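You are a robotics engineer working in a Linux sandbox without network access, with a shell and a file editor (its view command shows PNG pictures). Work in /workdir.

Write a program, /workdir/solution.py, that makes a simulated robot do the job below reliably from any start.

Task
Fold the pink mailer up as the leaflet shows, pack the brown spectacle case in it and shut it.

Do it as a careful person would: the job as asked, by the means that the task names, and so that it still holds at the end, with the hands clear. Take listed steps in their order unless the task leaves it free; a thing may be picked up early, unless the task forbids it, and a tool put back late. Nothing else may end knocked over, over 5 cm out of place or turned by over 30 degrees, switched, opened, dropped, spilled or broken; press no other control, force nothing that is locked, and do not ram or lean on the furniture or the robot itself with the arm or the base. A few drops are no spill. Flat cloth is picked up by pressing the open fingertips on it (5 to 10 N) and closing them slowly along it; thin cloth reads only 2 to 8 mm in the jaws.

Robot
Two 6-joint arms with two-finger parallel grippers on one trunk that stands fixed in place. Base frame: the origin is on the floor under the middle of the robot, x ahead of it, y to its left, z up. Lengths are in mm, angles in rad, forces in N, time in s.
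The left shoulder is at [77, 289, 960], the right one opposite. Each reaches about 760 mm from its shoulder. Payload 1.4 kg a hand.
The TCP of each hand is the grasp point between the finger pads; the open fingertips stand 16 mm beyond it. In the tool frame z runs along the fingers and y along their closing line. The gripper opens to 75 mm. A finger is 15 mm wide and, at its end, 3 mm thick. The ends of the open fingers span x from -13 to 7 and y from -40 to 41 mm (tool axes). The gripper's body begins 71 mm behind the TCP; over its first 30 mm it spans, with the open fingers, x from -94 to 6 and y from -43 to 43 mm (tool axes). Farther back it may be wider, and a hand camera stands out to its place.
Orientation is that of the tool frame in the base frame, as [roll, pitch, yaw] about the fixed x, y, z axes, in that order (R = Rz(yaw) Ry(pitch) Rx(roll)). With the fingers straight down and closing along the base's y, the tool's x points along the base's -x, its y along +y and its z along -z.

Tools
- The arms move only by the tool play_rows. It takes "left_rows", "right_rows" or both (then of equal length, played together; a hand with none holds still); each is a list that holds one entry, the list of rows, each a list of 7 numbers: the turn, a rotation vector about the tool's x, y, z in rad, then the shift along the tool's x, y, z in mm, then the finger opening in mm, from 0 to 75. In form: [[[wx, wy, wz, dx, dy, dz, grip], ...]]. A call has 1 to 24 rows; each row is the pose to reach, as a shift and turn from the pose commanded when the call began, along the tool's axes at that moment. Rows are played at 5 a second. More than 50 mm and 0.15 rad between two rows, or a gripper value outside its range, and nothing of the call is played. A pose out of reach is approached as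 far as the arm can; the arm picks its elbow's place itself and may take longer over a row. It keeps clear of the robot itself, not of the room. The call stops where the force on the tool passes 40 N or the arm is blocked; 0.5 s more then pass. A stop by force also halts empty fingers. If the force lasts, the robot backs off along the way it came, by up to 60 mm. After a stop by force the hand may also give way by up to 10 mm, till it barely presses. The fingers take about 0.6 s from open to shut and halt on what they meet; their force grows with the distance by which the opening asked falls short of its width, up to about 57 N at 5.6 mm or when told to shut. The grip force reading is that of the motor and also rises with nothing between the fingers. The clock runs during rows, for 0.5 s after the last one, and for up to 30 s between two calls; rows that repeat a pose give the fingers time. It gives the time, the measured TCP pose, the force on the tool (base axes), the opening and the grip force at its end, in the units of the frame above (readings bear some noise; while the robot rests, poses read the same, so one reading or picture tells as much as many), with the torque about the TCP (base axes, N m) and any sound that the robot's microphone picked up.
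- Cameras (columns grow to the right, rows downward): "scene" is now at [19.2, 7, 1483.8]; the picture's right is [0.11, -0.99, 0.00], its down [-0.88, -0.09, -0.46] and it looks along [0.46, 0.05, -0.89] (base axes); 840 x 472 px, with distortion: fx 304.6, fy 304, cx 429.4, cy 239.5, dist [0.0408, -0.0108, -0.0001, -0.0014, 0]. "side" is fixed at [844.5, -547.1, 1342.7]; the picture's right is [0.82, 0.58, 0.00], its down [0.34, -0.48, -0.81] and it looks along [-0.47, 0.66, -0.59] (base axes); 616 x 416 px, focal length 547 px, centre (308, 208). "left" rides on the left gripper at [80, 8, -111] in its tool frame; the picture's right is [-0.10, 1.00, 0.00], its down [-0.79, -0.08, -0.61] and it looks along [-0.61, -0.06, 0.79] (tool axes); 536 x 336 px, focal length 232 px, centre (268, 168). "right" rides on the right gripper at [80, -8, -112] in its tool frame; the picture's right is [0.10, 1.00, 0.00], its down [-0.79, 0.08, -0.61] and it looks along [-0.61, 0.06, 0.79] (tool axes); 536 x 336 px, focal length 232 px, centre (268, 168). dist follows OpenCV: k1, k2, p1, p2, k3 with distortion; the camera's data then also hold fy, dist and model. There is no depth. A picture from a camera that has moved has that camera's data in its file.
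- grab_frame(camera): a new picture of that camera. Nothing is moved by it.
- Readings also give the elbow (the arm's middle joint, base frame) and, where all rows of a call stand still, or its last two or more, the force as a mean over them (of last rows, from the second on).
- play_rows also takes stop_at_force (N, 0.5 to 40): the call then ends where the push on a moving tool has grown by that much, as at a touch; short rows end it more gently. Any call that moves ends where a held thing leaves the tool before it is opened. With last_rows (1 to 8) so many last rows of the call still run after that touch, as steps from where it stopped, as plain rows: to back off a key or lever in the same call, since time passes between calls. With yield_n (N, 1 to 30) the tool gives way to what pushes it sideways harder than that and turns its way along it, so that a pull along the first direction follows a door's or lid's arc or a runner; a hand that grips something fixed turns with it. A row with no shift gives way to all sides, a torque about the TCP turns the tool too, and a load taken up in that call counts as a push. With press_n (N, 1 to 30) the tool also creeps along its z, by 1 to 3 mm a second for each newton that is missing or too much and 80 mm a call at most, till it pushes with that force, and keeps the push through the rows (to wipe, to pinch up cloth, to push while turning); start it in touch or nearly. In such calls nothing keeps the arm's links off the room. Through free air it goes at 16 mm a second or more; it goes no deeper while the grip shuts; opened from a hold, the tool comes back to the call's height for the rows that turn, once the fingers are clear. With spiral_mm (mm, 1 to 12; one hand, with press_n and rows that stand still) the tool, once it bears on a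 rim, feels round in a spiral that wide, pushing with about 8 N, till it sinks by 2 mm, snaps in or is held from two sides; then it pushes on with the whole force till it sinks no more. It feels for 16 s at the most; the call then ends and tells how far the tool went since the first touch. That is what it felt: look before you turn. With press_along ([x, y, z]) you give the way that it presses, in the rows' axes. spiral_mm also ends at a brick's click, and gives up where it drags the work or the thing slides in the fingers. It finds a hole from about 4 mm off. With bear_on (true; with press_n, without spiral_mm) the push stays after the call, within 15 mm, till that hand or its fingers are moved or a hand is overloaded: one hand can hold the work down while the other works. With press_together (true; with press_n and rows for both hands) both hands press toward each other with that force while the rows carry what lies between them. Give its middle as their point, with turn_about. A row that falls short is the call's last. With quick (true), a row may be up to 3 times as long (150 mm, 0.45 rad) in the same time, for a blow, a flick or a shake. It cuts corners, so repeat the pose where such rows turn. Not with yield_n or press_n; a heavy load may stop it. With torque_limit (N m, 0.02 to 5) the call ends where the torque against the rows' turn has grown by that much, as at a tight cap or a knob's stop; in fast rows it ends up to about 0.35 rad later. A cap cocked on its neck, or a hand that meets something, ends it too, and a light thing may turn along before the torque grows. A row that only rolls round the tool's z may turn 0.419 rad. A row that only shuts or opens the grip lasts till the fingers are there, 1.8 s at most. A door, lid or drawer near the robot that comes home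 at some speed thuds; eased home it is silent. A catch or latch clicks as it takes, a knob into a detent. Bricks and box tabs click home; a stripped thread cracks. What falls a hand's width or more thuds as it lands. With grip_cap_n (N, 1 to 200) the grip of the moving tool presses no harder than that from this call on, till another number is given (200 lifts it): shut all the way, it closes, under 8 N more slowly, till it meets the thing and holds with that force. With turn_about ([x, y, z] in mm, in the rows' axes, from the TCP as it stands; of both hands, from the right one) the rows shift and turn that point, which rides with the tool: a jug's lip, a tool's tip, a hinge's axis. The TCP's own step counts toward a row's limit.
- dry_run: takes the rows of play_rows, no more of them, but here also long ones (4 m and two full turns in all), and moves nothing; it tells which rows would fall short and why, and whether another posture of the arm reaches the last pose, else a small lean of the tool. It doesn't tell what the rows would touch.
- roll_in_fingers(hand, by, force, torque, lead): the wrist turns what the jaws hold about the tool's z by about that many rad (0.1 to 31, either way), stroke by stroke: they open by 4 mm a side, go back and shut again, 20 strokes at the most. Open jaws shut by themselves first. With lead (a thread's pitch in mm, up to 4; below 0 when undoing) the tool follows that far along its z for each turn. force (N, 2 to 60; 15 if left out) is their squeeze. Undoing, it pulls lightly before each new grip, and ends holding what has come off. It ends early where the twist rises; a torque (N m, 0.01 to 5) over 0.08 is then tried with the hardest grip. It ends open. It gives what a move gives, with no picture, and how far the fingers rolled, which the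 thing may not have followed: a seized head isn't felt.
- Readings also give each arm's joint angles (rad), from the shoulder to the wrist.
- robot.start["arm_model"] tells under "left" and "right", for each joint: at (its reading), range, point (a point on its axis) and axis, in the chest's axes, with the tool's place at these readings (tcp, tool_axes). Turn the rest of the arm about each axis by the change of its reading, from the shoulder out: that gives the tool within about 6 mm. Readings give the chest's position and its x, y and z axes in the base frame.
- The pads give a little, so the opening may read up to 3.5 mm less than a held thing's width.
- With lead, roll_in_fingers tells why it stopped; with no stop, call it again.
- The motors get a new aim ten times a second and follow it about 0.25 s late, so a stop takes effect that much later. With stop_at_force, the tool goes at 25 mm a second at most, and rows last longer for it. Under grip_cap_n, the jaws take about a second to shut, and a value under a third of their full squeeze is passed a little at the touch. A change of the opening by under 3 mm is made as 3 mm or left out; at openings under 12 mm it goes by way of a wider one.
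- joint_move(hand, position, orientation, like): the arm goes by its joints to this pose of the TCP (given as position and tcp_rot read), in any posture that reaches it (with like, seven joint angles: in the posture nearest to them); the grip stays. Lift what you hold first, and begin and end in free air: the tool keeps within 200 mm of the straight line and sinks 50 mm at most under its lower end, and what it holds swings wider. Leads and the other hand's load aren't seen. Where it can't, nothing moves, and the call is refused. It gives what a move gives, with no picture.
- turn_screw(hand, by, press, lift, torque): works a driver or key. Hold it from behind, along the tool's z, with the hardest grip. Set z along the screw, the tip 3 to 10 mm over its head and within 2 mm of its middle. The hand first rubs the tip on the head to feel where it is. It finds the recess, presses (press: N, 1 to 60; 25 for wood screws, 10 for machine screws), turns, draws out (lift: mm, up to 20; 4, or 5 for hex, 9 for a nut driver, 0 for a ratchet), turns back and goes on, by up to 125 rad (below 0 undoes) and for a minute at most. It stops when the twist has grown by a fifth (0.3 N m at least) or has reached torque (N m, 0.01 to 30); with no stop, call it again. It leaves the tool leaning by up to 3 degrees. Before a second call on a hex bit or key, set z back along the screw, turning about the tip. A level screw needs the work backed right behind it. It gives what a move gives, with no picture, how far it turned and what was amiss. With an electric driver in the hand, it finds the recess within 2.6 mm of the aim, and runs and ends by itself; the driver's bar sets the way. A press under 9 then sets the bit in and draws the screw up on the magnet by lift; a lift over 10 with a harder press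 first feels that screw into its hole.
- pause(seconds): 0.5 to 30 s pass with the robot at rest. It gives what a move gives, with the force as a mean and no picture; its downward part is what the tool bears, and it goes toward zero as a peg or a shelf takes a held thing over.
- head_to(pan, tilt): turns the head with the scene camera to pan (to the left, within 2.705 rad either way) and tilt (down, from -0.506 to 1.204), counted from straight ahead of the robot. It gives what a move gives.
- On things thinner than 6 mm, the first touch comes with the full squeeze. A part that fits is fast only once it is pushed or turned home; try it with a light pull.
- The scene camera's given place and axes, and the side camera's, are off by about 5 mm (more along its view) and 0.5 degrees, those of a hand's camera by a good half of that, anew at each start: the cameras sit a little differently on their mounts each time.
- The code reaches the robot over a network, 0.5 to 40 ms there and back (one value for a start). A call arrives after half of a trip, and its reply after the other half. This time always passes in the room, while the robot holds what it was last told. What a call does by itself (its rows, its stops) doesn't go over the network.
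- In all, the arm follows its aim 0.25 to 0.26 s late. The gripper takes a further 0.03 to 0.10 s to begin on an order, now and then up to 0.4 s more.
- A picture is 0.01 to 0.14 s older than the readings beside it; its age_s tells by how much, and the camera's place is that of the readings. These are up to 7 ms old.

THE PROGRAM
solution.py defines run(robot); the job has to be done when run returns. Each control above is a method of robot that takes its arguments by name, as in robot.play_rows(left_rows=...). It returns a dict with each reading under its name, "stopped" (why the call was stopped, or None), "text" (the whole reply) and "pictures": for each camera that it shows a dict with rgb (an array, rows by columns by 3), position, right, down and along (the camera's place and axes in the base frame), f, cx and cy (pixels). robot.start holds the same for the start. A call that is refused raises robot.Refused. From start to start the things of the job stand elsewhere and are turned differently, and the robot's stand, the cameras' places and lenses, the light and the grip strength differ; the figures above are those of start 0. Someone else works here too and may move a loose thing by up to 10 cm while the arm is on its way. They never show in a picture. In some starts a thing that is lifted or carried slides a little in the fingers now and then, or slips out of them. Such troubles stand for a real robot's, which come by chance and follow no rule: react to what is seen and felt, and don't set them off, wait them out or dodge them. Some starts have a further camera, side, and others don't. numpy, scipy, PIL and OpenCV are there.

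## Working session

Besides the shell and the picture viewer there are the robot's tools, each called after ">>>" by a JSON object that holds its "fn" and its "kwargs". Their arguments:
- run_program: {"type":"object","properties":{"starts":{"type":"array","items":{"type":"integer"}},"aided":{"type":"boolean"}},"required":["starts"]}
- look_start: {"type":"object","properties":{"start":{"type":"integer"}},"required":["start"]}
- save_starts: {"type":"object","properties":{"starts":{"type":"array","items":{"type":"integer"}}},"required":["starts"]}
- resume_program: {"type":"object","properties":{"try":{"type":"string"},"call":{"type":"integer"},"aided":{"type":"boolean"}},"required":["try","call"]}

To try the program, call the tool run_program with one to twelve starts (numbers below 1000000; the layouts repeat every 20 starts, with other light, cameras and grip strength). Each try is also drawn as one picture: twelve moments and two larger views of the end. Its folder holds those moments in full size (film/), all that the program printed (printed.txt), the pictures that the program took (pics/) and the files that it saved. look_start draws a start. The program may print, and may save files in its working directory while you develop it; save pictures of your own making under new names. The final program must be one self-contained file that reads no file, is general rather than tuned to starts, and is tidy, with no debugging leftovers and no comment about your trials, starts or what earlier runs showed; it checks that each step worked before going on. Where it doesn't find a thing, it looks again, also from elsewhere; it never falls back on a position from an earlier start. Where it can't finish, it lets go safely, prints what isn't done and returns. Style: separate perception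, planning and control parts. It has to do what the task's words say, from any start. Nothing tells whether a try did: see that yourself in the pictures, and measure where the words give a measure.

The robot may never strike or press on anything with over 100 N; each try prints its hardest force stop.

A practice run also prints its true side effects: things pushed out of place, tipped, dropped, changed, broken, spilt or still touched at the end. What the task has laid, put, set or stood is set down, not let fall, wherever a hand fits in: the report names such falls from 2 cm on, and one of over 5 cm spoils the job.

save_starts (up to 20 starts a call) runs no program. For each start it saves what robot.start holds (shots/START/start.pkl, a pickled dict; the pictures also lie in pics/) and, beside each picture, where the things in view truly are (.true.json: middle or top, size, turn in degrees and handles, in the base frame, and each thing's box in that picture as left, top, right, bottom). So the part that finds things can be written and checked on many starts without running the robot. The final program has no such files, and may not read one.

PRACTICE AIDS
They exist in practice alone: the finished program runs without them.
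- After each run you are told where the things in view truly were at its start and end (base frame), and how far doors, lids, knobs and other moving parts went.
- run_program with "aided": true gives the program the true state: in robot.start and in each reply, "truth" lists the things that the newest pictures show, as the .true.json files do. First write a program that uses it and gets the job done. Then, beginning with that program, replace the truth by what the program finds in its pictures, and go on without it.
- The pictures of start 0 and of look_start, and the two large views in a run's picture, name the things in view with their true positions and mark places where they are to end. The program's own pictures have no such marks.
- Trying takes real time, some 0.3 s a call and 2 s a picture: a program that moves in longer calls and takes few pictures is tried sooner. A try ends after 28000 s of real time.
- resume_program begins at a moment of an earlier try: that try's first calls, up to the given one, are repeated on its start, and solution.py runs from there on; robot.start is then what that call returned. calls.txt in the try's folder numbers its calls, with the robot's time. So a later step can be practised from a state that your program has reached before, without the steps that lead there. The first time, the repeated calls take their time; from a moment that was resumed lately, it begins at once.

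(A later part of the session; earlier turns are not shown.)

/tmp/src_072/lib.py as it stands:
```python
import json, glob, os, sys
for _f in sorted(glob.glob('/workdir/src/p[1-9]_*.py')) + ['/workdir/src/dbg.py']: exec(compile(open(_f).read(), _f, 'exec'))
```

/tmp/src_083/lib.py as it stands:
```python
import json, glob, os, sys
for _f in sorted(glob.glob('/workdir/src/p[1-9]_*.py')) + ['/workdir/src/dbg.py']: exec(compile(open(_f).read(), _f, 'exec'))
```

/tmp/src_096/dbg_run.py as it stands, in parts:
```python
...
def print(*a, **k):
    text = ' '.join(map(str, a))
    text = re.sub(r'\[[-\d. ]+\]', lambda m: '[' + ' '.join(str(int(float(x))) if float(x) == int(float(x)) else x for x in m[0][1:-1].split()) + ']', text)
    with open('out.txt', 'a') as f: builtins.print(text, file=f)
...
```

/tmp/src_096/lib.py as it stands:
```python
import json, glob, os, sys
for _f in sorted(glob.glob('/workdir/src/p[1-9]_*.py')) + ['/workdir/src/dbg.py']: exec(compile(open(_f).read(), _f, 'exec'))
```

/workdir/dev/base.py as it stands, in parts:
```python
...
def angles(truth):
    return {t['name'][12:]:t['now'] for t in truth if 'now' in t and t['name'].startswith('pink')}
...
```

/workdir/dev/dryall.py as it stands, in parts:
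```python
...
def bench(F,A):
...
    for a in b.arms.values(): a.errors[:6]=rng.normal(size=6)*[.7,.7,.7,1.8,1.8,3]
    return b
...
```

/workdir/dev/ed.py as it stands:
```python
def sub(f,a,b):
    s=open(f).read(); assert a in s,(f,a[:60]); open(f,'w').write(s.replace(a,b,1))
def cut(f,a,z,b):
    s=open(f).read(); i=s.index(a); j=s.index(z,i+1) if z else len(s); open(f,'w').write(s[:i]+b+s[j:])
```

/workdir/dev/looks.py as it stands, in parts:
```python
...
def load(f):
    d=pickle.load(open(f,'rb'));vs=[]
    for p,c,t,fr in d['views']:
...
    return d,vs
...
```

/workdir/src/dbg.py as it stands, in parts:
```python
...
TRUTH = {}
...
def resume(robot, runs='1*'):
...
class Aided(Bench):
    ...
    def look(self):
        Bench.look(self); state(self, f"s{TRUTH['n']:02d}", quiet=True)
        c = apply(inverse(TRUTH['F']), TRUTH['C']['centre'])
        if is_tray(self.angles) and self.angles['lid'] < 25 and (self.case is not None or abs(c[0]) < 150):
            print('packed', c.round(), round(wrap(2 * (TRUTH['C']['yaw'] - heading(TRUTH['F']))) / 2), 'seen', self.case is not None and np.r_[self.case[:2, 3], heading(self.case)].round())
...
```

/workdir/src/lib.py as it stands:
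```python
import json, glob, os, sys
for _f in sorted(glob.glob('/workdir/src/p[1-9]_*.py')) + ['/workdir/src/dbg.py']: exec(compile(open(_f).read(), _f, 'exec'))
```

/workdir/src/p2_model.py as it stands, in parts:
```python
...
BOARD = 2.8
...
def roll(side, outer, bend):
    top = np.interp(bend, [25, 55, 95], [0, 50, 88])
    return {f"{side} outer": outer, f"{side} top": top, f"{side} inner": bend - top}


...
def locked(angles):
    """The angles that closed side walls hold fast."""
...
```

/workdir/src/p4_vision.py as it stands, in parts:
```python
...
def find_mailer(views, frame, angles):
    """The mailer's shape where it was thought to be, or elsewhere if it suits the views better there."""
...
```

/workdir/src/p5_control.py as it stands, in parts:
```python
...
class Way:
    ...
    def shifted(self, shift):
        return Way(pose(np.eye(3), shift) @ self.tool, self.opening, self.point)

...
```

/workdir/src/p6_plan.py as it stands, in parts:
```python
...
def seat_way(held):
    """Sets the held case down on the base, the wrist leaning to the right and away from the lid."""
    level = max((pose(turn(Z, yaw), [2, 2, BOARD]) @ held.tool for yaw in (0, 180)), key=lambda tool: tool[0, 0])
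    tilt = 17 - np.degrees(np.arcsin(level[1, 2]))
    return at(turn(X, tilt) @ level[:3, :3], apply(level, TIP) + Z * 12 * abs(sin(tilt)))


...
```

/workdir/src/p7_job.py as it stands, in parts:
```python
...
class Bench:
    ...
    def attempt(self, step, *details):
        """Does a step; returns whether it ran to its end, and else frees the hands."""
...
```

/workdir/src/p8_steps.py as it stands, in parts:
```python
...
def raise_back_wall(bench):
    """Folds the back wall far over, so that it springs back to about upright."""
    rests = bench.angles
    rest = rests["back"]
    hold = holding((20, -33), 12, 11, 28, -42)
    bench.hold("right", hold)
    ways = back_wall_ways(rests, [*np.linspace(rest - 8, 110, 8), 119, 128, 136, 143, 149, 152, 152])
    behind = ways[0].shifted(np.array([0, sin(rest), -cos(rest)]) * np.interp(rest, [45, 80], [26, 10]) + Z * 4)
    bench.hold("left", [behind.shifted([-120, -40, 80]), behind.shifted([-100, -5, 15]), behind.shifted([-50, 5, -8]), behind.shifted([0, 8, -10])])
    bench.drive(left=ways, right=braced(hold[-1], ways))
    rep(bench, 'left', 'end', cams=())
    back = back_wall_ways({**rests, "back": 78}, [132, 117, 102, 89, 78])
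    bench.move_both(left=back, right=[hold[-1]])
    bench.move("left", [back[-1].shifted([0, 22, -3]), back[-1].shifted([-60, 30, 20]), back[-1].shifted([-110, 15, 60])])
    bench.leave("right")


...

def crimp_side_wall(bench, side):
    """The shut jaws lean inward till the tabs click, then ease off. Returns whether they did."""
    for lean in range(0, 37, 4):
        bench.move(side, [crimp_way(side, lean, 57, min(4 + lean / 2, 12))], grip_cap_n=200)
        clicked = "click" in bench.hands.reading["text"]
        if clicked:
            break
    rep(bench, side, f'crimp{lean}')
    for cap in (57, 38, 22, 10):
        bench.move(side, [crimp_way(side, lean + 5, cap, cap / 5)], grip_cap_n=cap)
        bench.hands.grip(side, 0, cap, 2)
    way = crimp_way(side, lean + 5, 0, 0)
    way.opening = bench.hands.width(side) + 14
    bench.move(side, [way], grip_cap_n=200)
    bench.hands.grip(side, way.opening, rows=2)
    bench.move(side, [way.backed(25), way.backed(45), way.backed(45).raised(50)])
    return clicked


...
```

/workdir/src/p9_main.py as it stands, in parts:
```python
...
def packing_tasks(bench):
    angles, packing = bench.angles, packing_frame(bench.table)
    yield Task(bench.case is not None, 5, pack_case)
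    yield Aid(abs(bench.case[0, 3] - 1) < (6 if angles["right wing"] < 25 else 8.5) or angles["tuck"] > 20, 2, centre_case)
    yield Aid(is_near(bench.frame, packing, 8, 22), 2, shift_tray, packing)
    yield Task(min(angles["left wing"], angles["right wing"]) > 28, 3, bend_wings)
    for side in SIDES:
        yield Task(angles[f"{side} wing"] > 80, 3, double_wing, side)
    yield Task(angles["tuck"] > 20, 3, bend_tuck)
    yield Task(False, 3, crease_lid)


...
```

```bash
cd /workdir/src; cat p2_model.py; sed -n 1,505p p4_vision.py | grep -n "^def \|^class \|    def "
```

```text
# ------------------------------------------------------------------ the mailer

TABLE_Z = 740.0
BOARD = 2.8


def on_table(x, y, yaw):
    return pose(turn(Z, yaw), [x, y, TABLE_Z])


def blank_panels():
    """name: (parent, a point on the crease, way out from the crease, outline), all flat."""
    def mirrored(half):
        return half + [(-x, y) for x, y in half[::-1]]

    notch = [(10 * sin(a), -108 + 10 * cos(a)) for a in (15, 40, 65, 90)]
    tuck = [(84, 217.5), (84, 242), (82, 251), (77, 257.5), (70, 261.5), (62, 262.5)]
    ear = [(95, 58.5), (146, 59), (149, 62), (149, 90), (137, 98), (124, 104), (95, 106.5)]
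    wing = [(87.5, 110.5), (100, 115), (111, 124), (124, 142), (130.5, 159), (130.5, 196),
            (87.5, 211)]
    panels = {
        "base": (None, 0 * X, 0 * X, mirrored([(98, -56.5), (98, 56.5)])),
        "front": ("base", -56.5 * Y, -Y, mirrored(notch + [(95, -108), (95, -56.5)])),
        "back": ("base", 56.5 * Y, Y, mirrored([(95, 56.5), (95, 107.5)])),
        "lid": ("back", 107.5 * Y, Y, mirrored([(87.5, 107.5), (87.5, 217.5)])),
        "tuck": ("lid", 217.5 * Y, Y, mirrored(tuck)),
    }
    for side, s in (("left", -1), ("right", 1)):
        def add(name, parent, x, outline, t=1):
            outline = [(s * a, t * b) for a, b in outline][::s * t]
            panels[f"{side} {name}"] = (parent, s * x * X, s * X, outline)

        add("outer", "base", 98, [(98, -56.5), (149.5, -56.5), (149.5, 56.5), (98, 56.5)])
        add("top", f"{side} outer", 149.5, [(149.5, -55), (156.5, -54), (156.5, 54), (149.5, 55)])
        add("inner", f"{side} top", 156.5,
            [(156.5, -54), (206.5, -51.5), (206.5, 51.5), (156.5, 54)])
        add("front ear", "front", 95, ear, -1)
        add("back ear", "back", 95, ear)
        add("wing", "lid", 87.5, wing)
    return panels


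PANELS = blank_panels()
NAMES = list(PANELS)
CASE = np.array([150, 52, 32.0])
BLANK_REACH = 280


def panel_poses(angles):
    """Takes each panel's flat coordinates (z from mid-board) into the mailer's frame."""
    poses = {"base": pose(np.eye(3), Z * BOARD / 2)}
    for name, (parent, crease, out, _) in PANELS.items():
        if parent:
            fold = turn((out[1], -out[0], 0), angles.get(name, 0))
            poses[name] = poses[parent] @ pose(fold, crease - fold @ crease)
    return np.array(list(poses.values()))


def crease_lines(poses):
    """A point on each panel's crease and the axis that it folds about, in the poses' frame."""
    points = np.array([apply(p, panel[1]) for p, panel in zip(poses, PANELS.values())])
    axes = np.array([p[:3, :3] @ np.cross(panel[2], Z) for p, panel in zip(poses, PANELS.values())])
    return points, axes


def carries(name, other):
    """Whether folding the first panel moves the other one."""
    return other is not None and (other == name or carries(name, PANELS[other][0]))


CARRIES = np.array([[carries(name, other) for other in NAMES] for name in NAMES])


def crease_moment(name, angle, rest):
    """About what it takes (N mm) to hold a crease at an angle; it keeps a set past 9 degrees."""
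    bent = angle - max(rest, 0.545 * (angle - 9))
    if name in ("lid", "tuck"):
        return min(4.5 * bent, 200)
    return (5.5 if name in ("front", "back") else 1.2) * bent


def bend_of(angles, side):
    """The angle between a side's outer and inner wall, which its two close creases share."""
    return angles[f"{side} top"] + angles[f"{side} inner"]


def roll(side, outer, bend):
    top = np.interp(bend, [25, 55, 95], [0, 50, 88])
    return {f"{side} outer": outer, f"{side} top": top, f"{side} inner": bend - top}


def is_closed(angles, side):
    return angles[f"{side} outer"] > 72


def is_tray(angles):
    return is_closed(angles, "left") and is_closed(angles, "right")


def lift_of(angles, side):
    """How far a side's flap stands off the table, as the bend that would raise its edge as high."""
    return 2 * angles[f"{side} outer"] + bend_of(angles, side)


def locked(angles):
    """The angles that closed side walls hold fast."""
    fast = {"front": 90.5, "back": 90} if is_tray(angles) else {}
    for side in ("left", "right"):
        if is_closed(angles, side):
            fast.update({**roll(side, 90, 179), f"{side} front ear": 90, f"{side} back ear": 90})
    return fast


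def blank_map():
    """The flat blank at 2 px a mm, each panel drawn with its index, -1 around it."""
    labels = np.full((4 * BLANK_REACH,) * 2, -1, np.int32)
    for index, panel in enumerate(PANELS.values()):
        corners = np.round((np.array(panel[3]) + BLANK_REACH) * 2).astype(np.int32)
        cv2.fillPoly(labels, [corners], index)
    return labels


def blank_edges():
    """Points along every panel's outline: panel index, place and outward normal."""
    indices, points, normals = [], [], []
    for index, panel in enumerate(PANELS.values()):
        corners = np.c_[panel[3], np.zeros(len(panel[3]))]
        for a, b in zip(corners, np.roll(corners, -1, 0)):
            count = max(1, int(np.linalg.norm(b - a) / 4))
            for share in (np.arange(count) + 0.5) / count:
                indices.append(index)
                points.append(a + (b - a) * share)
                normals.append(unit(np.cross(b - a, Z)))
    return np.array(indices), np.array(points), np.array(normals)


BLANK_MAP = blank_map()
EDGE_PANEL, EDGE_POINT, EDGE_NORMAL = blank_edges()


def panel_at(points):
    """The panel index at flat coordinates, -1 off the blank."""
    cells = np.clip(np.round((points[..., :2] + BLANK_REACH) * 2), 0, len(BLANK_MAP) - 1)
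    cells = cells.astype(int)
    return BLANK_MAP[cells[..., 1], cells[..., 0]]


def first_hit(poses, eye, points):
    """For sight lines from the eye through the points: the first panel met, or -1."""
    nearest, hit = np.full(len(points), np.inf), np.full(len(points), -1)
    for index, frame in enumerate(poses):
        local = inverse(frame)
        start = apply(local, eye)
        way = apply(local, points) - start
        depth = (np.sign(start[2]) * BOARD / 2 - start[2]) / np.where(way[:, 2] == 0, 1e-9, way[:, 2])
        met = (depth > 0) & (depth < nearest) & (panel_at(start + way * depth[:, None]) == index)
        nearest[met], hit[met] = depth[met], index
    return hit

5:def image_of(picture, points):
19:class View:
22:    def __init__(self, picture, camera, table_colour=None):
42:    def project(self, points):
45:    def hide(self, points):
55:    def sample(image, pixels, outside=0.0):
58:    def from_above(self, image, height=0.0):
62:    def find_table_colour(self):
75:def cell_of(points):
79:def find_blank(view, yaws=range(-180, 180, 3)):
98:class Outline:
101:    def __init__(self, view, frame, angles):
107:        def place(points):
110:        def show(points):
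128:def place_points(poses, panels, points):
132:def find_pink_rims(view, pixels, normals, reach):
148:class Fit:
155:    def __init__(self, views, frame, angles, spread, loose=None, reaches=(16, 8, 4, 2.5)):
173:    def place(self):
182:    def match(self, k, reach):
192:    def misses(self, k, panels, flat, goals, normals):
194:        def off(points):
197:        def twist(points, gradient):
219:class Canvas:
222:    def __init__(self, view):
234:    def facets(self, poses, panels):
245:    def paint(labels, nearness, corner, facets):
259:    def scores(self, guesses, moving):
277:def surface_points():
288:def sweep_table(canvases, angles, yaws, layer=25):
307:def fold_options(angles, wide):
309:    def span(name, step, low, high, reach):
337:class Shape:
340:    def __init__(self, canvases, frame, angles):
351:    def fit(self, shift, loose, reaches):
359:    def scores(self, guesses, moving):
366:    def choose(self, options):
374:def find_mailer(views, frame, angles):
386:def find_table(view, frame):
398:def least_margin(table, points):
402:def case_hull():
414:def find_case(view, near=None):
429:        def misses(x):
441:def find_packed_case(views, frame):
443:    def placed(x):
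454:    def misses(x):
462:def find_apexes(arm, pictures):
475:class Sighting:
478:    def __init__(self, joints, view, fit):
486:def calibrate(arms, sightings, frame):
491:    def misses(x):
```

```bash
cd /workdir/src; sed -n 72,97p p4_vision.py; sed -n 215,385p p4_vision.py; cat ../dev/ev.py
```

```text
                            indexing="ij"), -1)[:, :, 0]


def cell_of(points):
    return (points[..., :2] - GRID[0, 0, :2]) / CELL


def find_blank(view, yaws=range(-180, 180, 3)):
    """Matches the flat blank's shape on the table: its frame and the share of it that is seen."""
    pink = view.from_above(view.pink * view.free, BOARD)
    bare = view.from_above((np.hypot(view.red, view.blue) < 0.1) & (view.rgb[..., 1] > 70)
                           & (view.free > 0), BOARD)
    span = np.arange(-BLANK_REACH - 20, BLANK_REACH + 21, CELL)
    around = np.stack(np.meshgrid(span, span, [0], indexing="ij"), -1)[:, :, 0]
    best = (-np.inf, None)
    for yaw in yaws:
        inside = (panel_at(around @ turn(Z, yaw)) >= 0).astype(np.float32)
        ring = cv2.dilate(inside, np.ones((11, 11))) - inside
        score = (cv2.filter2D(pink, -1, inside - ring, borderType=cv2.BORDER_CONSTANT)
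                 - cv2.filter2D(bare, -1, inside, borderType=cv2.BORDER_CONSTANT)) / inside.sum()
        if score.max() > best[0]:
            x, y, _ = GRID[np.unravel_index(score.argmax(), score.shape)]
            best = (score.max(), on_table(x, y, yaw))
    return best[1], best[0]


CORNER_POINT = np.vstack(CORNERS)
CORNER_PANEL = np.repeat(range(len(CORNERS)), [len(corners) for corners in CORNERS])


class Canvas:
    """What speaks for and against the mailer and its edges at each pixel of a view."""

    def __init__(self, view):
        self.view, self.camera = view, view.camera
        brown = cv2.dilate((cv2.blur(view.brown.astype(np.float32), (5, 5)) > 0.5).astype(np.uint8), np.ones((5, 5)))
        known = (view.free > 0) & (brown == 0)
        self.region = (np.clip(4 * view.pink - 2.2, -1, 1) * (known & ~view.grey) * 0.08).astype(np.float32)
        light = np.log(view.rgb[..., 1] + 20)
        steps = np.array([np.hypot(np.roll(light, -1, k) - light, 0.2 * (np.roll(view.pink, -1, k) - view.pink))
                          for k in (0, 1)])
        usual = cv2.blur(np.hypot(*steps), (9, 9)) + 0.012
        steps = np.array([cv2.GaussianBlur(np.minimum(step / usual, 2), (0, 0), 1.2) for step in steps])
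        self.edges = ((2.4 * steps - 1.3) * known).astype(np.float32)

    def facets(self, poses, panels):
        """For each panel its corners' pixels, and its nearness as a linear function of the pixel."""
        result = []
        for index in panels:
            points = apply(inverse(self.camera) @ poses[index], CORNERS[index])
            pixels = image_of(self.view.picture, points)
            terms = np.c_[pixels, np.ones(len(pixels))]
            result.append((index, pixels, np.linalg.solve(terms.T @ terms + 1e-4 * np.eye(3), terms.T @ (1 / points[:, 2]))))
        return result

    @staticmethod
    def paint(labels, nearness, corner, facets):
        for index, pixels, (across, down, level) in facets:
            (left, top), (right, bottom) = np.clip([pixels.min(0) - corner, pixels.max(0) - corner + 2],
                                                   0, labels.shape[::-1]).astype(int)
            if right > left and bottom > top:
                inside = np.zeros((bottom - top, right - left), np.uint8)
                cv2.fillPoly(inside, [np.round((pixels - corner - [left, top]) * 8).astype(np.int32)], 1, shift=3)
                near = (across * (np.arange(left, right) + corner[0])
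                        + (down * (np.arange(top, bottom) + corner[1]) + level)[:, None])
                shown = (inside > 0) & (near > nearness[top:bottom, left:right])
                np.copyto(labels[top:bottom, left:right], index + 1, where=shown, casting="unsafe")
                np.copyto(nearness[top:bottom, left:right], near, where=shown, casting="unsafe")
        return labels, nearness

    def scores(self, guesses, moving):
        """How well each of several sets of panel poses suits the view; they differ in the moving panels."""
        facets = [self.facets(poses, np.flatnonzero(moving)) for poses in guesses]
        pixels = np.vstack([facet[1] for guess in facets for facet in guess])
        (left, top), (right, bottom) = np.clip([pixels.min(0) - 2, pixels.max(0) + 3], 0, self.region.shape[::-1]).astype(int)
        region, (down, across) = self.region[top:bottom, left:right], self.edges[:, top:bottom, left:right]
        region, down, across = region.ravel(), down[:-1].ravel(), across[:, :-1].ravel()
        shape = (bottom - top, right - left)
        still = self.paint(np.zeros(shape, np.uint8), np.zeros(shape, np.float32), (left, top),
                           self.facets(guesses[0], np.flatnonzero(~moving)))
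        scores = []
        for guess in facets:
            labels = self.paint(still[0].copy(), still[1].copy(), (left, top), guess)[0]
            scores.append(region @ (labels > 0).ravel() + down @ (labels[1:] != labels[:-1]).ravel()
                          + across @ (labels[:, 1:] != labels[:, :-1]).ravel())
        return np.array(scores)


def surface_points():
    """Evenly spread points of the flat blank, and their panels."""
    span = np.arange(-BLANK_REACH, BLANK_REACH, CELL) + 1
    points = np.array(list(product(span, span, [0])))
    panels = panel_at(points)
    return points[panels >= 0], panels[panels >= 0]


SURFACE_POINT, SURFACE_PANEL = surface_points()


def sweep_table(canvases, angles, yaws, layer=25):
    """The frame, anywhere on the table, at which the mailer's low parts show most pink in all views."""
    points = place_points(panel_poses(angles), SURFACE_PANEL, SURFACE_POINT)
    levels = np.round(points[:, 2] / layer)
    maps = {level: sum(canvas.view.from_above(np.minimum(canvas.region, 2 * canvas.region), level * layer)
                       for canvas in canvases) for level in np.unique(levels[levels < 3])}
    best = (-np.inf, None)
    for yaw in yaws:
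        cells, score = np.round((points @ turn(Z, yaw).T)[:, :2] / CELL).astype(int), 0
        for level, pink in maps.items():
            size = np.abs(cells[levels == level]).max(0)
            shape = np.zeros(2 * size + 1, np.float32)
            np.add.at(shape, tuple((cells[levels == level] + size).T), 1)
            score = score + cv2.filter2D(pink, -1, shape, borderType=cv2.BORDER_CONSTANT)
        if score.max() > best[0]:
            best = (score.max(), on_table(*GRID[np.unravel_index(score.argmax(), score.shape)][:2], yaw))
    return best[1]


def fold_options(angles, wide):
    """List after list of other values for some of the angles, each made from their latest values."""
    def span(name, step, low, high, reach):
        values = np.arange(low, high + 1, step) if wide else angles[name] + np.linspace(-reach, reach, 13)
        return [{name: value} for value in values]

    if "back" not in locked(angles):
        if wide:
            yield [{"back": back, "lid": lid} for back in range(0, 106, 7) for lid in (0, 20)]
        for reach in (8, 3) if wide else (3,):
            for a, b in ((1, 0), (2, -2.6)):
                yield [{"back": angles["back"] + a * d, "lid": angles["lid"] + b * d}
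                       for d in np.linspace(-reach, reach, 11)]
    elif wide:
        yield [{"lid": lid, "tuck": tuck} for lid in range(-10, 91, 5) for tuck in range(0, 97, 16)]
    yield span("lid", 2, -14, 92, 3)
    yield span("front", 3, 0, 120, 6)
    yield span("tuck", 4, -12, 112, 8)
    for side in SIDES:
        if wide:
            yield [roll(side, outer, bend) for outer in range(0, 81, 8) for bend in range(0, 121, 12)]
        for reach in (12, 6) if wide else (6,):
            for a, b in ((1, 0), (1, -2), (0, 1)):
                yield [roll(side, angles[f"{side} outer"] + a * d, bend_of(angles, side) + b * d)
                       for d in np.linspace(-reach, reach, 9)]
        yield span(f"{side} wing", 4, -12, 112, 8)
        for ear in ("front ear", "back ear"):
            yield span(f"{side} {ear}", 4, -72, 150, 8)


class Shape:
    """The mailer's frame and angles that suit the views best, sought from a guess at both."""

    def __init__(self, canvases, frame, angles):
        self.canvases, self.frame, self.former, self.angles = canvases, frame, angles, dict(angles)
        self.fit(12, {}, (16, 8, 4, 2.5))
        for wide in (True, True, False):
            for options in fold_options(self.angles, wide):
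                self.choose(options)
            loose = {name: 4 for name in self.angles if name not in locked(self.angles)}
            fit = self.fit(6, loose, (8, 4, 2.5) if wide else (4, 2.5))
        self.score, self.share = self.scores([self.angles], CARRIES[0])[0], fit.share
        self.scanned, self.angles = self.angles, fit.angles

    def fit(self, shift, loose, reaches):
        fit = Fit([canvas.view for canvas in self.canvases], self.frame, self.angles,
                  [0.01, 0.01, shift / 3, shift, shift, 0.01], loose, reaches)
        self.frame = fit.frame
        for canvas, camera in zip(self.canvases, fit.cameras):
            canvas.camera = camera
        return fit

    def scores(self, guesses, moving):
        poses = [self.frame @ panel_poses(angles) for angles in guesses]
        changes = np.array([[angles[name] - was for name, was in self.former.items()] for angles in guesses])
        sunk = [TABLE_Z - place_points(each, CORNER_PANEL, CORNER_POINT)[:, 2].min() for each in poses]
        return (sum(canvas.scores(poses, moving) for canvas in self.canvases)
                - 2 * np.log1p((changes / 8) ** 2).sum(1) - 10 * np.maximum(sunk, 0))

    def choose(self, options):
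        guesses = [{**self.angles, **option} for option in [{}, *options]]
        guesses = np.unique([list({**guess, **locked(guess)}.values()) for guess in guesses], axis=0)
        moving = CARRIES[1:][np.ptp(guesses, axis=0) > 0].any(0)
        guesses = [dict(zip(self.angles, guess)) for guess in guesses]
        self.angles.update(guesses[self.scores(guesses, moving).argmax() if moving.any() else 0])


def find_mailer(views, frame, angles):
    """The mailer's shape where it was thought to be, or elsewhere if it suits the views better there."""
    canvases = [Canvas(view) for view in views]
    best = Shape(canvases, frame, angles)
    if best.share < 0.7 or not is_near(best.frame, frame, 4, 10):
        elsewhere = sweep_table(canvases, angles, heading(frame) + np.arange(-48, 49, 6))
        if not is_near(elsewhere, best.frame, 7, 15):
            best = max(best, Shape(canvases, elsewhere, angles), key=lambda shape: shape.score)
        best = max(best, Shape(canvases, best.frame, angles), key=lambda shape: shape.score)
    return best


exec(open('/workdir/dev/looks.py').read())
import glob,os
from multiprocessing import Pool
cv2.setNumThreads(1)
def red(A):
    B={k:v for k,v in A.items() if 'top' not in k}
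    for s in SIDES: B[s+' inner']=bend_of(A,s)+2*A[s+' outer']
    return B
def one(f):
    try: d,vs=load(f)
    except Exception as e: return None
    t=time.time();F0,A0=d['before'];A0={**dict.fromkeys(NAMES[1:],0.),**A0};S=find_mailer(vs,F0,A0)
    return dict(f=f[14:-4],t=time.time()-t,dF=difference(d['frame'],S.frame)[2:5],moved=difference(F0,d['frame'])[2:5],A=red(d['angles']),A0=red(A0),E=red(S.angles),G=red(S.scanned),share=S.share,score=S.score)
def show(r,th=7):
    bad={k:v for k,v in r['A'].items() if abs(v-r['E'][k])>th*(1.6 if 'ear' in k or 'wing' in k else 1)}
    if bad or np.abs(r['dF']*[2,1,1]).max()>2.5 or th<7: print(r['f'].replace('_start','s').replace('/look','.'),f"{r['t']:.0f}s",'mv',r['moved'].round().astype(int),'dF',r['dF'].round().astype(int),f"{r['share']:.2f} {r['score']:.0f}",' '.join(f"{SHORT[k]} {r['A0'][k]:.0f}>{v:.0f}:{r['E'][k]:.0f}" for k,v in bad.items()),flush=True)
if __name__=='__main__':
    fs=[]
    for a in sys.argv[1:]:
        if '=' in a: k,v=a.split('=');P[k]=float(v)
        else: fs+=sorted(glob.glob('/workdir/runs/'+a+'.pkl'))
    R=[]
    for r in Pool(2).imap(one,fs):
        if r: R.append(r);P.get('quiet') or show(r,P.get('th',7))
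    pickle.dump(R,open('/tmp/ev.pkl','wb'))
    print(len(R),'t',np.mean([r['t'] for r in R]).round(1),'dF90',np.percentile([abs(r['dF']) for r in R],90,axis=0).round(1))
    for w in 'EG': print(w,' '.join(f"{SHORT[k]} {np.median([r[w][k]-r['A'][k] for r in R]):.0f}/{np.percentile([abs(r[w][k]-r['A'][k]) for r in R],90):.0f}" for k in R[0]['A']))
```

```bash
cd /workdir; export OMP_NUM_THREADS=1 OPENBLAS_NUM_THREADS=1; nproc; free -g | head -2; df -h /workdir | tail -1; ./brief 106_start31 | sed -n 18,34p | cut -c1-170
```

```text
1
               total        used        free      shared  buff/cache   available
Mem:               3           0           3           0           0           3
/dev/vda        252G  5.8G   76G   8% /
    ~~ box [-2, 2, -2] call 89 slide_blank | bench.hands.drive(ROOM, {side: along for side, (_, along) in plans.ite
    ~~ box [-2, 2, -2] call 91 slide_blank | bench.hands.drive(ROOM, {side: along for side, (_, along) in plans.ite
3@99 slide blank 2 427,-0,-68 [0 1 0]    
4@115 lift side flap left 1 427,-2,-68 [0 2 0] LI=17   
5@132 lift side flap right 1 426,-1,-68 [-1 -2 -1] RI=20   
    ~~ box [0, 5, 0] call 135 lift_front_wall | bench.hold("left", [outside.raised(90), outside.raised(12), outside, u
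    ~~ box [0, 12, -1] call 136 lift_front_wall | bench.hands.grip("left", 0, 15, 2)
    ~~ box [-1, -14, -6] call 137 lift_front_wall | bench.move("left", [lifted], grip=0)
    ~~ box [2, -4, 5] call 141 lift_front_wall | bench.move("left", [lowered], grip=0)
    ~~ box [1, -4, 11] call 142 lift_front_wall | bench.move("right", pinch[1:], grip_cap_n=200)
    ~~ box [0, 9, -2] call 144 lift_front_wall | bench.move("left", [under.raised(8)], grip=0)
6@153 lift front wall 1 432,-2,-67 [1 3 5] front=23   
    ~~ box [-1, -1, -7] call 156 scoop_back_wall | bench.hold("right", [touch.raised(70), touch.raised(8), touch, flat.pu
    ~~ box [-1, 2, 5] call 159 scoop_back_wall | bench.move("right", [flat, touch.raised(15), hold[-1].raised(45), *hol
7@174 scoop back wall 1 434,-3,-68 [-1 2 2] front=17 back=44 LW=3   
    ~~ box [-4, 3, 5] call 180 raise_back_wall | bench.hold("left", [behind.shifted([-100, -40, 80]), behind.shifted([-
    ~~ box [3, 1, -7] call 186 raise_back_wall | bench.drive(left=ways, right=braced(hold[-1], ways))
```

```bash
cd /workdir; export OMP_NUM_THREADS=1 OPENBLAS_NUM_THREADS=1; for s in 26 29 31 35; do ./brief 106_start$s | grep -v '~~' | grep -B1 -A1 'ERR.*LO' | cut -c1-190; echo; done; cat dev/looks.py dev/see.py
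```

```text
    !! t896 ['heard: click, click']
18@509 close side wall left 1 425,79,-69 [-1 8 3] LO=89 LT=85 LI=94 LBE=90   ERR lid+4 LO-28 LI-74 LFE-6 LBE-7
19@561 close side wall left 2 426,83,-71 [-2 -4 3] LT=92 LI=87 vs[0 -4 2]  ERR LO-25 LI-65 LBE-7
20@613 close side wall left 3 427,83,-72 [-1 1 0]    

    !! t970 ['heard: click, click']
22@553 close side wall left 1 432,135,-68 [-1 11 5] LO=90 LT=84 LI=95 LBE=90  0.67 ERR LO-74 LI-197 LFE-10
23@605 close side wall left 2 432,132,-69 [-1 3 0] LT=92 LI=87   

    !! t943 ['heard: click, click']
18@561 close side wall left 2 424,-12,-70 [0 6 -1] LO=90 LT=79 LI=100 LBE=90   ERR LO-30 LI-147 LFE-9 LW-6
19@613 close side wall left 3 419,-20,-69 [1 6 -8]    ERR LO-30 LI-148
20@665 close side wall left 4 418,-31,-67 [1 10 -4]    ERR LO-30 LI-148
21@676 shift tray 1 422,-6,-70 [0 0 -3]    

    !! t1048 ['heard: click, click']
20@621 close side wall left 3 426,-27,-69 [1 7 1] LO=90 LT=85 LI=94 LBE=90   ERR lid+4 LO-29 LI-147 LFE+7 LBE-11 LW-7
21@673 close side wall left 4 426,-33,-69 [0 6 -3] LT=92 LI=87   ERR LW-7

exec(open('/workdir/src/lib.py').read())
def load(f):
    d=pickle.load(open(f,'rb'));vs=[]
    for p,c,t,fr in d['views']:
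        v=View(p,c,t);v.free=v.free*fr;v.slack=np.array([0.2,0.2,0.2,1.5,1.5,1.5]);vs.append(v)
    return d,vs
def crop(v,F,im=None,s=2,half=(130,100)):
    c=v.project(apply(F,[0,20,40])).round().astype(int);im=v.picture['rgb'] if im is None else im
    M=np.array([[s,0,s*(half[0]-c[0])+(s-1)/2],[0,s,s*(half[1]-c[1])+(s-1)/2.]])
    return cv2.warpAffine(im,M,(2*s*half[0],2*s*half[1]),flags=cv2.INTER_CUBIC),M
def draw(v,F,A,F0=None,s=2,col=(0,255,0)):
    im,M=crop(v,F if F0 is None else F0,s=s);o=Outline(v,F,A)
    for p in o.pixels@M[:,:2].T+M[:,2]: cv2.circle(im,tuple(p.round().astype(int)),1,col,-1)
    return im
def save(rows): cv2.imwrite('/tmp/a.png',np.vstack([np.hstack(r) for r in rows])[...,::-1])
exec(open('/workdir/dev/looks.py').read())
R=[]
for f in sys.argv[1:]:
    m=re.match(r'(\d+)s(\d+)\.(\d+)(\w?)',f);d,vs=load(f'/workdir/runs/{m[1]}_start{m[2]}/look{m[3]}.pkl');C=[Canvas(v) for v in vs];F=d['frame']
    if m[4]=='m': R.append([crop(c.view,F,np.clip(np.dstack([128+c.region*500,80+c.edges.max(0)*250,0*c.region]),0,255).astype(np.uint8))[0] for c in C])
    elif m[4]=='r': R.append([crop(v,F)[0] for v in vs])
    elif m[4]=='t': R.append([draw(v,F,d['angles']) for v in vs])
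    else:
        S=find_mailer(vs,*d['before']);R.append([draw(v,S.frame,S.angles,F) for v in vs])
        print(f,'found',[c.scores([S.frame@panel_poses(S.angles)],CARRIES[0]).round()[0] for c in C],'true',[c.scores([F@panel_poses(d['angles'])],CARRIES[0]).round()[0] for c in C])
save(R)
```

```bash
cd /workdir; export OMP_NUM_THREADS=1 OPENBLAS_NUM_THREADS=1; python3 dev/see.py 106s31.18 106s29.22; cat > /tmp/t.py <<'E'
exec(open('/workdir/dev/looks.py').read())
for f in ['106_start31/look18','106_start31/look19','106_start29/look22','106_start26/look18','106_start35/look20']:
    d,vs=load(f'/workdir/runs/{f}.pkl');F0,A0=d['before']
    A1={**A0,**roll('left',90,179)};A1.update(locked(A1))
    a=find_mailer(vs,F0,A0);b=find_mailer(vs,F0,A1)
    print(f,[(round(s.score),round(s.share,2),round(s.angles['left outer']),round(s.angles['lid'])) for s in (a,b)],round(d['angles']['lid']))
E
python3 /tmp/t.py
```

```text
106s31.18 found [np.float32(1186.0), np.float32(1422.0), np.float32(1275.0)] true [np.float32(1146.0), np.float32(1436.0), np.float32(1493.0)]
106s29.22 found [np.float32(900.0), np.float32(1101.0), np.float32(1318.0)] true [np.float32(1059.0), np.float32(1562.0), np.float32(1510.0)]
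106_start31/look18 [(4589, np.float64(0.79), 59, 0), (4780, np.float64(0.86), 90, -1)] 0
106_start31/look19 [(4757, np.float64(0.77), 60, 1), (5102, np.float64(0.84), 90, -1)] 0
106_start29/look22 [(4649, np.float64(0.67), 16, 2), (4554, np.float64(0.75), 90, -1)] 0
106_start26/look18 [(4258, np.float64(0.73), 62, 5), (4329, np.float64(0.86), 90, -1)] 0
106_start35/look20 [(4187, np.float64(0.71), 60, 4), (4368, np.float64(0.8), 90, 0)] 0
```

View /tmp/a.png

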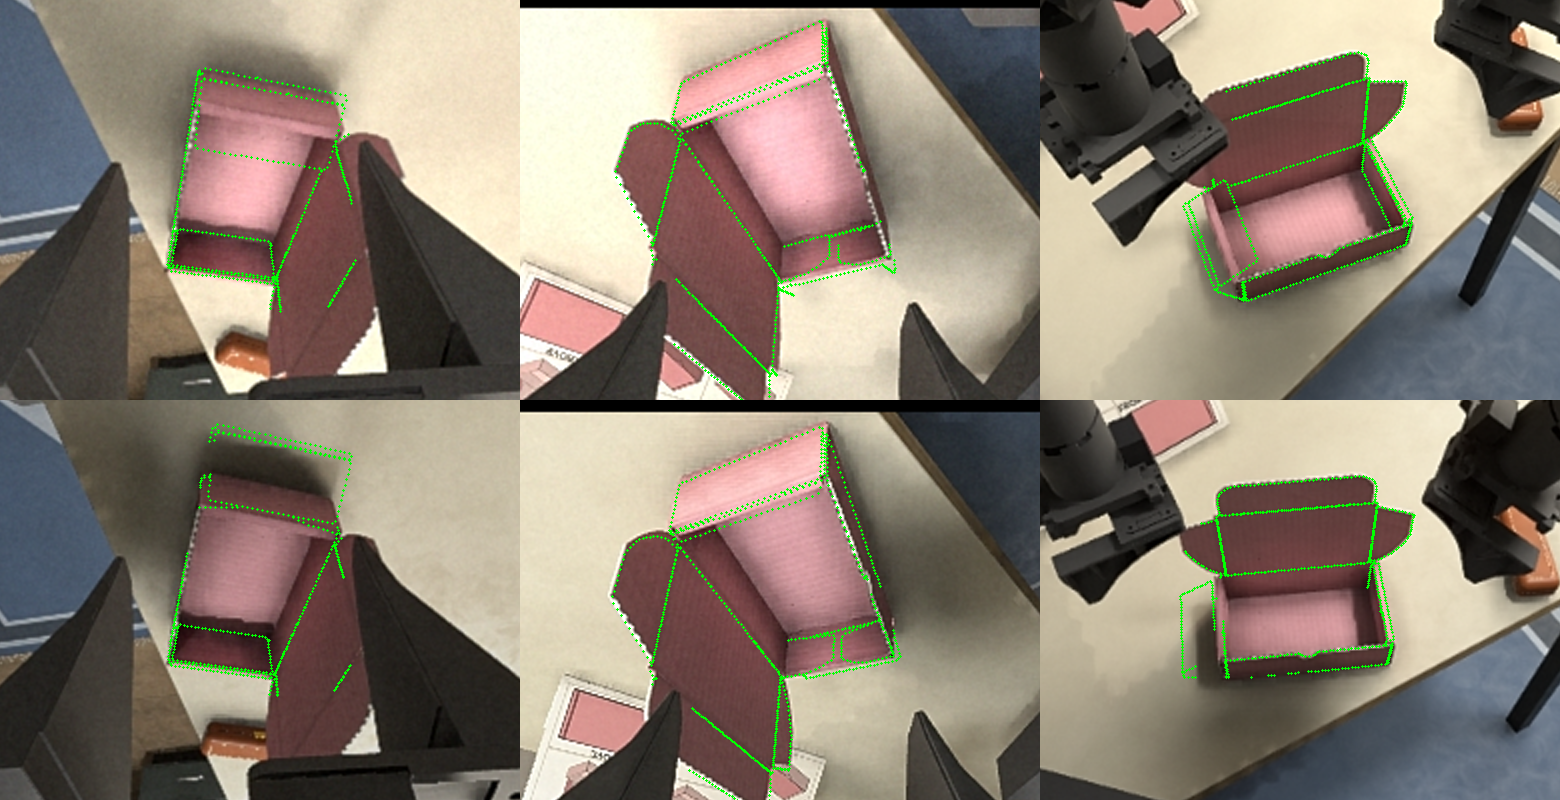

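```bash
cd /workdir; for s in 20 35; do ./step 106_start$s 'close side wall left 1' 150 | grep -v '~~'; echo; done; ./step 106_start21 'close side wall left 1' 150 | grep -v '~~';  ./step 106_start28 'close side wall left 1' 150 | grep -v '~~'; for s in 20 21 23 26 28 29 30 31 35; do ./brief 106_start$s | grep 'crease side wall left\|close side wall left 1' | cut -c1-120; done
```

```text
>> close side wall left 1
  !! t762 ['stopped in row 2 (left hand): the held thing left the tool; ']
squeeze l tip [-121 10 50] err [12 10 28] rot 4 f [-1 -4 16] w0/1N box [-2 4 4] LI=17 LT=100 LFE=90 LO=90 RI=101 LBE=90 RT=80 lid=2
squeeze l tip [-121 10 50] err [12 10 28] rot 4 f [-2 -3 14] w0/2N box [-2 4 4] 
close_side_wall: the left wall isn't in the jaws
LOOK15 call 448 t780 at 412,-37,-82 moved [-11 19 -31] vs [0 2 1] 0.66 front=86 back=88 LO=52 LT=56 LI=12 LFE=88 LBE=90 LW=-3 RO=90 RT=78 RI=101 RFE=9

>> close side wall left 1
  !! t829 ['stopped in row 2 (left hand): the held thing left the tool; ']
  !! t837 ['stopped in row 2 (left hand): the held thing left the tool; ']
  !! t840 ['stopped in row 1 (left hand): the held thing left the tool; ']
squeeze l tip [-134 1 33] err [-1 1 11] rot 2 f [-3 -2 9] w22/10N box [-3 6 3] LI=6 LT=34 LO=75 LBE=88
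squeeze l tip [-128 1 37] err [4 1 15] rot 3 f [-5 -3 12] w5/28N box [-3 6 3] LI=-5 LT=9 LO=90 LFE=90 LBE=90
crimp36 l tip [-96 1 38] err [8 1 20] rot 3 f [2 -3 17] w13/51N box [-2 7 6] LI=-2 LT=52 lid=0
LOOK16 call 505 t881 at 421,-42,-68 moved [1 32 -5] vs [0 1 1] 0.82 front=89 back=88 LO=51 LT=37 LI=5 LFE=88 LBE=85 LW=-2 RO=90 RT=78 RI=102 RFE=90 RB

>> close side wall left 1
squeeze l tip [-128 2 23] err [5 2 1] rot 1 f [1 0 3] w20/8N box [-1 1 2] LI=63 LT=97 LFE=89 LO=89 LBE=89 RT=79 RI=101
squeeze l tip [-128 2 23] err [5 2 1] rot 1 f [-2 0 3] w18/27N box [-1 1 2] LI=72 LT=90
  !! t832 ['heard: click, click']
crimp8  l tip [-100 2 24] err [-2 2 3] rot 1 f [-1 1 9] w11/58N box [-1 0 3] LI=99 LT=81 lid=0 RO=89 RT=78
LOOK17 call 488 t849 at 428,74,-69 moved [0 11 4] vs [1 0 0] 0.90 front=89 back=89 LO=89 LT=86 LI=94 LFE=90 LBE=90 LW=-3 RO=90 RT=78 RI=101 RFE=90 RBE
>> close side wall left 1
squeeze l tip [-127 1 23] err [6 1 1] rot 1 f [2 0 5] w20/9N box [0 0 0] LBE=89 LI=64 LT=96 LO=89 LFE=89
squeeze l tip [-127 1 23] err [6 1 1] rot 1 f [0 0 5] w18/28N box [0 0 0] LI=74 LT=88
  !! t862 ['heard: click, click']
crimp8  l tip [-99 0 25] err [-2 0 4] rot 1 f [-1 2 9] w11/54N box [0 0 1] LI=97 LT=83
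LOOK16 call 491 t879 at 437,-5,-66 moved [0 7 2] vs [0 1 2] 0.84 front=89 back=89 LO=89 LT=88 LI=91 LFE=90 LBE=90 LW=-3 RO=90 RT=80 RI=99 RFE=90 RBE=9
14@418 crease side wall left 1 435,-9,-71 [0 -2 -1] LI=6 LO=27 LT=48   ERR lid+4
15@448 close side wall left 1 412,-37,-82 [-11 19 -31] LO=52 LT=56 LI=12 LBE=90  0.66 ERR lid+4
16@443 crease side wall left 1 421,82,-69 [0 0 0] LI=15 LO=27 LT=44   
17@488 close side wall left 1 428,74,-69 [0 11 4] LO=89 LT=86 LI=94 LFE=90 LBE=90   ERR LO-7 LI-64 LFE-7 LBE+12
16@452 crease side wall left 1 434,-14,-68 [1 0 0] LI=13 LO=30 LT=44   
17@493 close side wall left 1 446,-36,-68 [0 24 3] front=91 LO=43 LT=20 LI=63 vs[1 3 4]  ERR LO-9 LI-15 LBE+7 LW-6
17@464 crease side wall left 1 420,85,-69 [0 -2 0] LI=10 LO=24 LT=49   
18@509 close side wall left 1 425,79,-69 [-1 8 3] LO=89 LT=85 LI=94 LBE=90   ERR lid+4 LO-28 LI-74 LFE-6 LBE-7
15@446 crease side wall left 1 432,0,-66 [0 -1 1] LI=13 LO=26 LT=46   
16@491 close side wall left 1 437,-5,-66 [0 7 2] LO=89 LT=88 LI=91 LFE=90 LBE=90   
21@508 crease side wall left 1 423,143,-67 [0 -1 -1] LI=12 LO=28 LT=46   
22@553 close side wall left 1 432,135,-68 [-1 11 5] LO=90 LT=84 LI=95 LBE=90  0.67 ERR LO-74 LI-197 LFE-10
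21@530 crease side wall left 1 439,-30,-68 [-1 3 -5] LI=13 LO=29 LT=45   
22@575 close side wall left 1 443,-33,-68 [0 4 2] LO=89 LT=89 LI=90 LBE=90   ERR LO-28 LI-145 LFE+9 LW-6
15@448 crease side wall left 1 436,-11,-66 [0 -2 1] LI=9 LO=29 LT=47   
16@503 close side wall left 1 431,-27,-68 [-2 13 -11] front=90 LO=52 LT=28 LI=75 LBE=86   ERR LI-7
15@448 crease side wall left 1 414,-10,-69 [1 -2 -1] LI=6 LO=28 LT=48   ERR LW-6
16@505 close side wall left 1 421,-42,-68 [1 32 -5] front=89 LO=51 LT=37 LBE=85   ERR lid+4
```

```bash
cd /workdir; cat dev/dryall.py
```

```text
exec(open('/workdir/src/dry.py').read())
import json
rng=np.random.default_rng(int(sys.argv[2]) if len(sys.argv)>2 else 0)
class Fast(DryHands):
    def play(s,paths,**o):
        for side,p in paths.items():
            q=np.array([s.goal[side]]+[x[0] for x in p]);s.jump=max(s.jump,np.abs(np.diff(q,axis=0)).max());s.goal[side],s.load[side],s.opening[side]=p[-1]
SEEN={};_r=Arm.reach;REL=[0]
def reach(a,goal,point,q):
    q0=q;q=a.solve(goal,q,point=point)[0];lim=np.flatnonzero((q<=a.limits[0]+1e-3)|(q>=a.limits[1]-1e-3))
    if 'v' in sys.argv[1] and (len(lim) or (abs(q-q0).max()>.35 and q0 is not a.home)):
        fr=[f for f in traceback.extract_stack() if 'p8' in f.filename][-1];SEEN[(fr.name,fr.lineno,a.side,tuple(lim.tolist()))]=(q.round(1),(apply(goal,point)[2]-740).round())
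    q=_r(a,goal,point,q0);REL[0]=max(REL[0],np.linalg.norm(difference(goal,a.true_pose(q))[:3]));return q
Arm.reach=reach
def bench(F,A):
    b=Dry(F,{**dict.fromkeys(NAMES[1:],0),**A});b.hands.__class__=Fast;b.hands.jump=0;b.felt=set();b.hands.reading=dict(b.hands.reading,text='');b.case=pose(turn(Z,4),[11,6,BOARD])
    for a in b.arms.values(): a.errors[:6]=rng.normal(size=6)*[.7,.7,.7,1.8,1.8,3]
    return b
if 'c' in sys.argv[1]:
  for n in range(20):
    T=json.load(open(f'/workdir/shots/{n}/pics/000_scene.true.json'));T=T if isinstance(T,list) else T['things'];t=[x for x in T if 'spectacle' in x['name']][0];out=f'{n} {t["centre"][:2]} {t["yaw"]}'
    for k in range(3):
        b=bench(on_table(425,-20,-70),{});case=on_table(*t['centre'][:2],t['yaw']);place=apply(on_table(425,88 if n in(1,5,6,9) else -20,-70),PARKING);out+=' | '
        for _ in range(4):
            for side,goal in (('right',place),('right',HANDOVER),('left',HANDOVER)):
                g=case_grasp(b.arms[side],case,goal)
                if g: case=case_frame(b.arms[side],goal,g);out+=side[0]+('P' if goal is place else 'H')+f'{np.degrees(np.arccos(-g.tool[2,2])):.0f}/{abs(g.place()[0]):.0f} ';break
            else:
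                for side in ('right','left'):
                    h=case_hook(b.arms[side],case)
                    if h: case=case@pose(np.eye(3),unit(h.tool[:3,0]*[1,1,0])*95);out+='hook ';break
                else: out+='NONE';break
            if g and goal is place: break
    print(out)
if 's' in sys.argv[1]:
    L={'left inner':21,'right inner':21};W={**L,'front':88,'back':76,'left front ear':-39,'right front ear':-39};E={**W,'back':66,'front':80,**{e:83 for e in EAR_STANCES}};R={**E,'back':80,**roll('right',90,179)};T={**R,**roll('left',90,179),'front':90,'back':90};Wg={**T,'left wing':42,'right wing':42};D={**T,'left wing':94,'right wing':94,'tuck':33}
    ears=lambda s:[f'{s} back ear',f'{s} front ear']
    for f,A,*a in [(lift_side_flap,{},'left'),(lift_side_flap,{},'right'),(lift_front_wall,L),(scoop_back_wall,{**L,'front':22}),(raise_back_wall,{**L,'front':22,'back':43}),(raise_front_wall,{**L,'front':22,'back':78}),(fold_ears,W,'left',ears('left')),(fold_ears,W,'right',ears('right')),(shift_tray,E,None),(crease_side_wall,E,'right'),(square_walls,E),(close_side_wall,{**E,**roll('right',25,56)},'right'),(crease_side_wall,R,'left'),(crease_side_wall,{**R,**roll('left',30,20)},'left'),(close_side_wall,{**R,**roll('left',25,56)},'left'),(centre_case,T),(bend_wings,T),(double_wing,Wg,'left'),(double_wing,{**Wg,'left wing':94},'right'),(bend_tuck,{**D,'tuck':0}),(crease_lid,D),(fold_tuck,{**D,'lid':38}),(shut_lid,{**D,'lid':38,'tuck':64}),(press_lid,{**D,'lid':83,'tuck':95})]:
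        out=''
        if len(sys.argv)>3 and not re.search(sys.argv[3],f.__name__): continue
        for k in range(10):
            pk=A.get('left outer')==90 and f is not centre_case;c=np.array([[(425,-20,-70),(425,88,-70)],[(398,0,-87),(418,80,-82)]][pk][k%2])+rng.uniform(-1,1,3)*[18,18,8];b=bench(on_table(*c),A);REL[0]=0
            try: f(b,*([on_table(398,0,-87)] if a==[None] else a));out+=f' {REL[0]:.0f}'+(f'(j{b.hands.jump:.1f})' if b.hands.jump>.35 else '')
            except Trouble as e: out+=f' X{c.round().astype(int).tolist()}L{[t.lineno for t in traceback.extract_tb(e.__traceback__) if "p8" in t.filename][-1]}'
        print(f.__name__,*a[:1],out,flush=True)
for k,v in SEEN.items(): print(k,v)
```

```bash
cd /workdir/src; cat > /tmp/e.py <<'E'
exec(open('/workdir/dev/ed.py').read())
sub('p8_steps.py','''    crimp_side_wall(bench, side)


def pack''','''    if crimp_side_wall(bench, side):
        bench.angles = {**rests, **locked({**rests, **roll(side, 90, 179)})}


def pack''')
sub('p9_main.py','angles[f"{side} wing"] > 80','angles[f"{side} wing"] > 86')
sub('p9_main.py','abs(bench.case[0, 3] - 1)','abs(bench.case[0, 3] - 2)')
sub('p6_plan.py','[2, 2, BOARD]','[0.5, 2, BOARD]')
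sub('p8_steps.py','behind.shifted([-100, -5, 15]), behind.shifted([-50, 5, -8]), behind.shifted([0, 8, -10])','behind.shifted([-100, -5, 20]), behind.shifted([-50, 7, -1]), behind.shifted([0, 10, -3])')
E
python3 /tmp/e.py; cat > x_b.py <<'E'
def main(robot):
    b = resume(robot); TRUTH['verbose']=1
    b.attempt(close_side_wall,'left'); b.look()
E
./mk x_b.py
```

```text
(no output)
```

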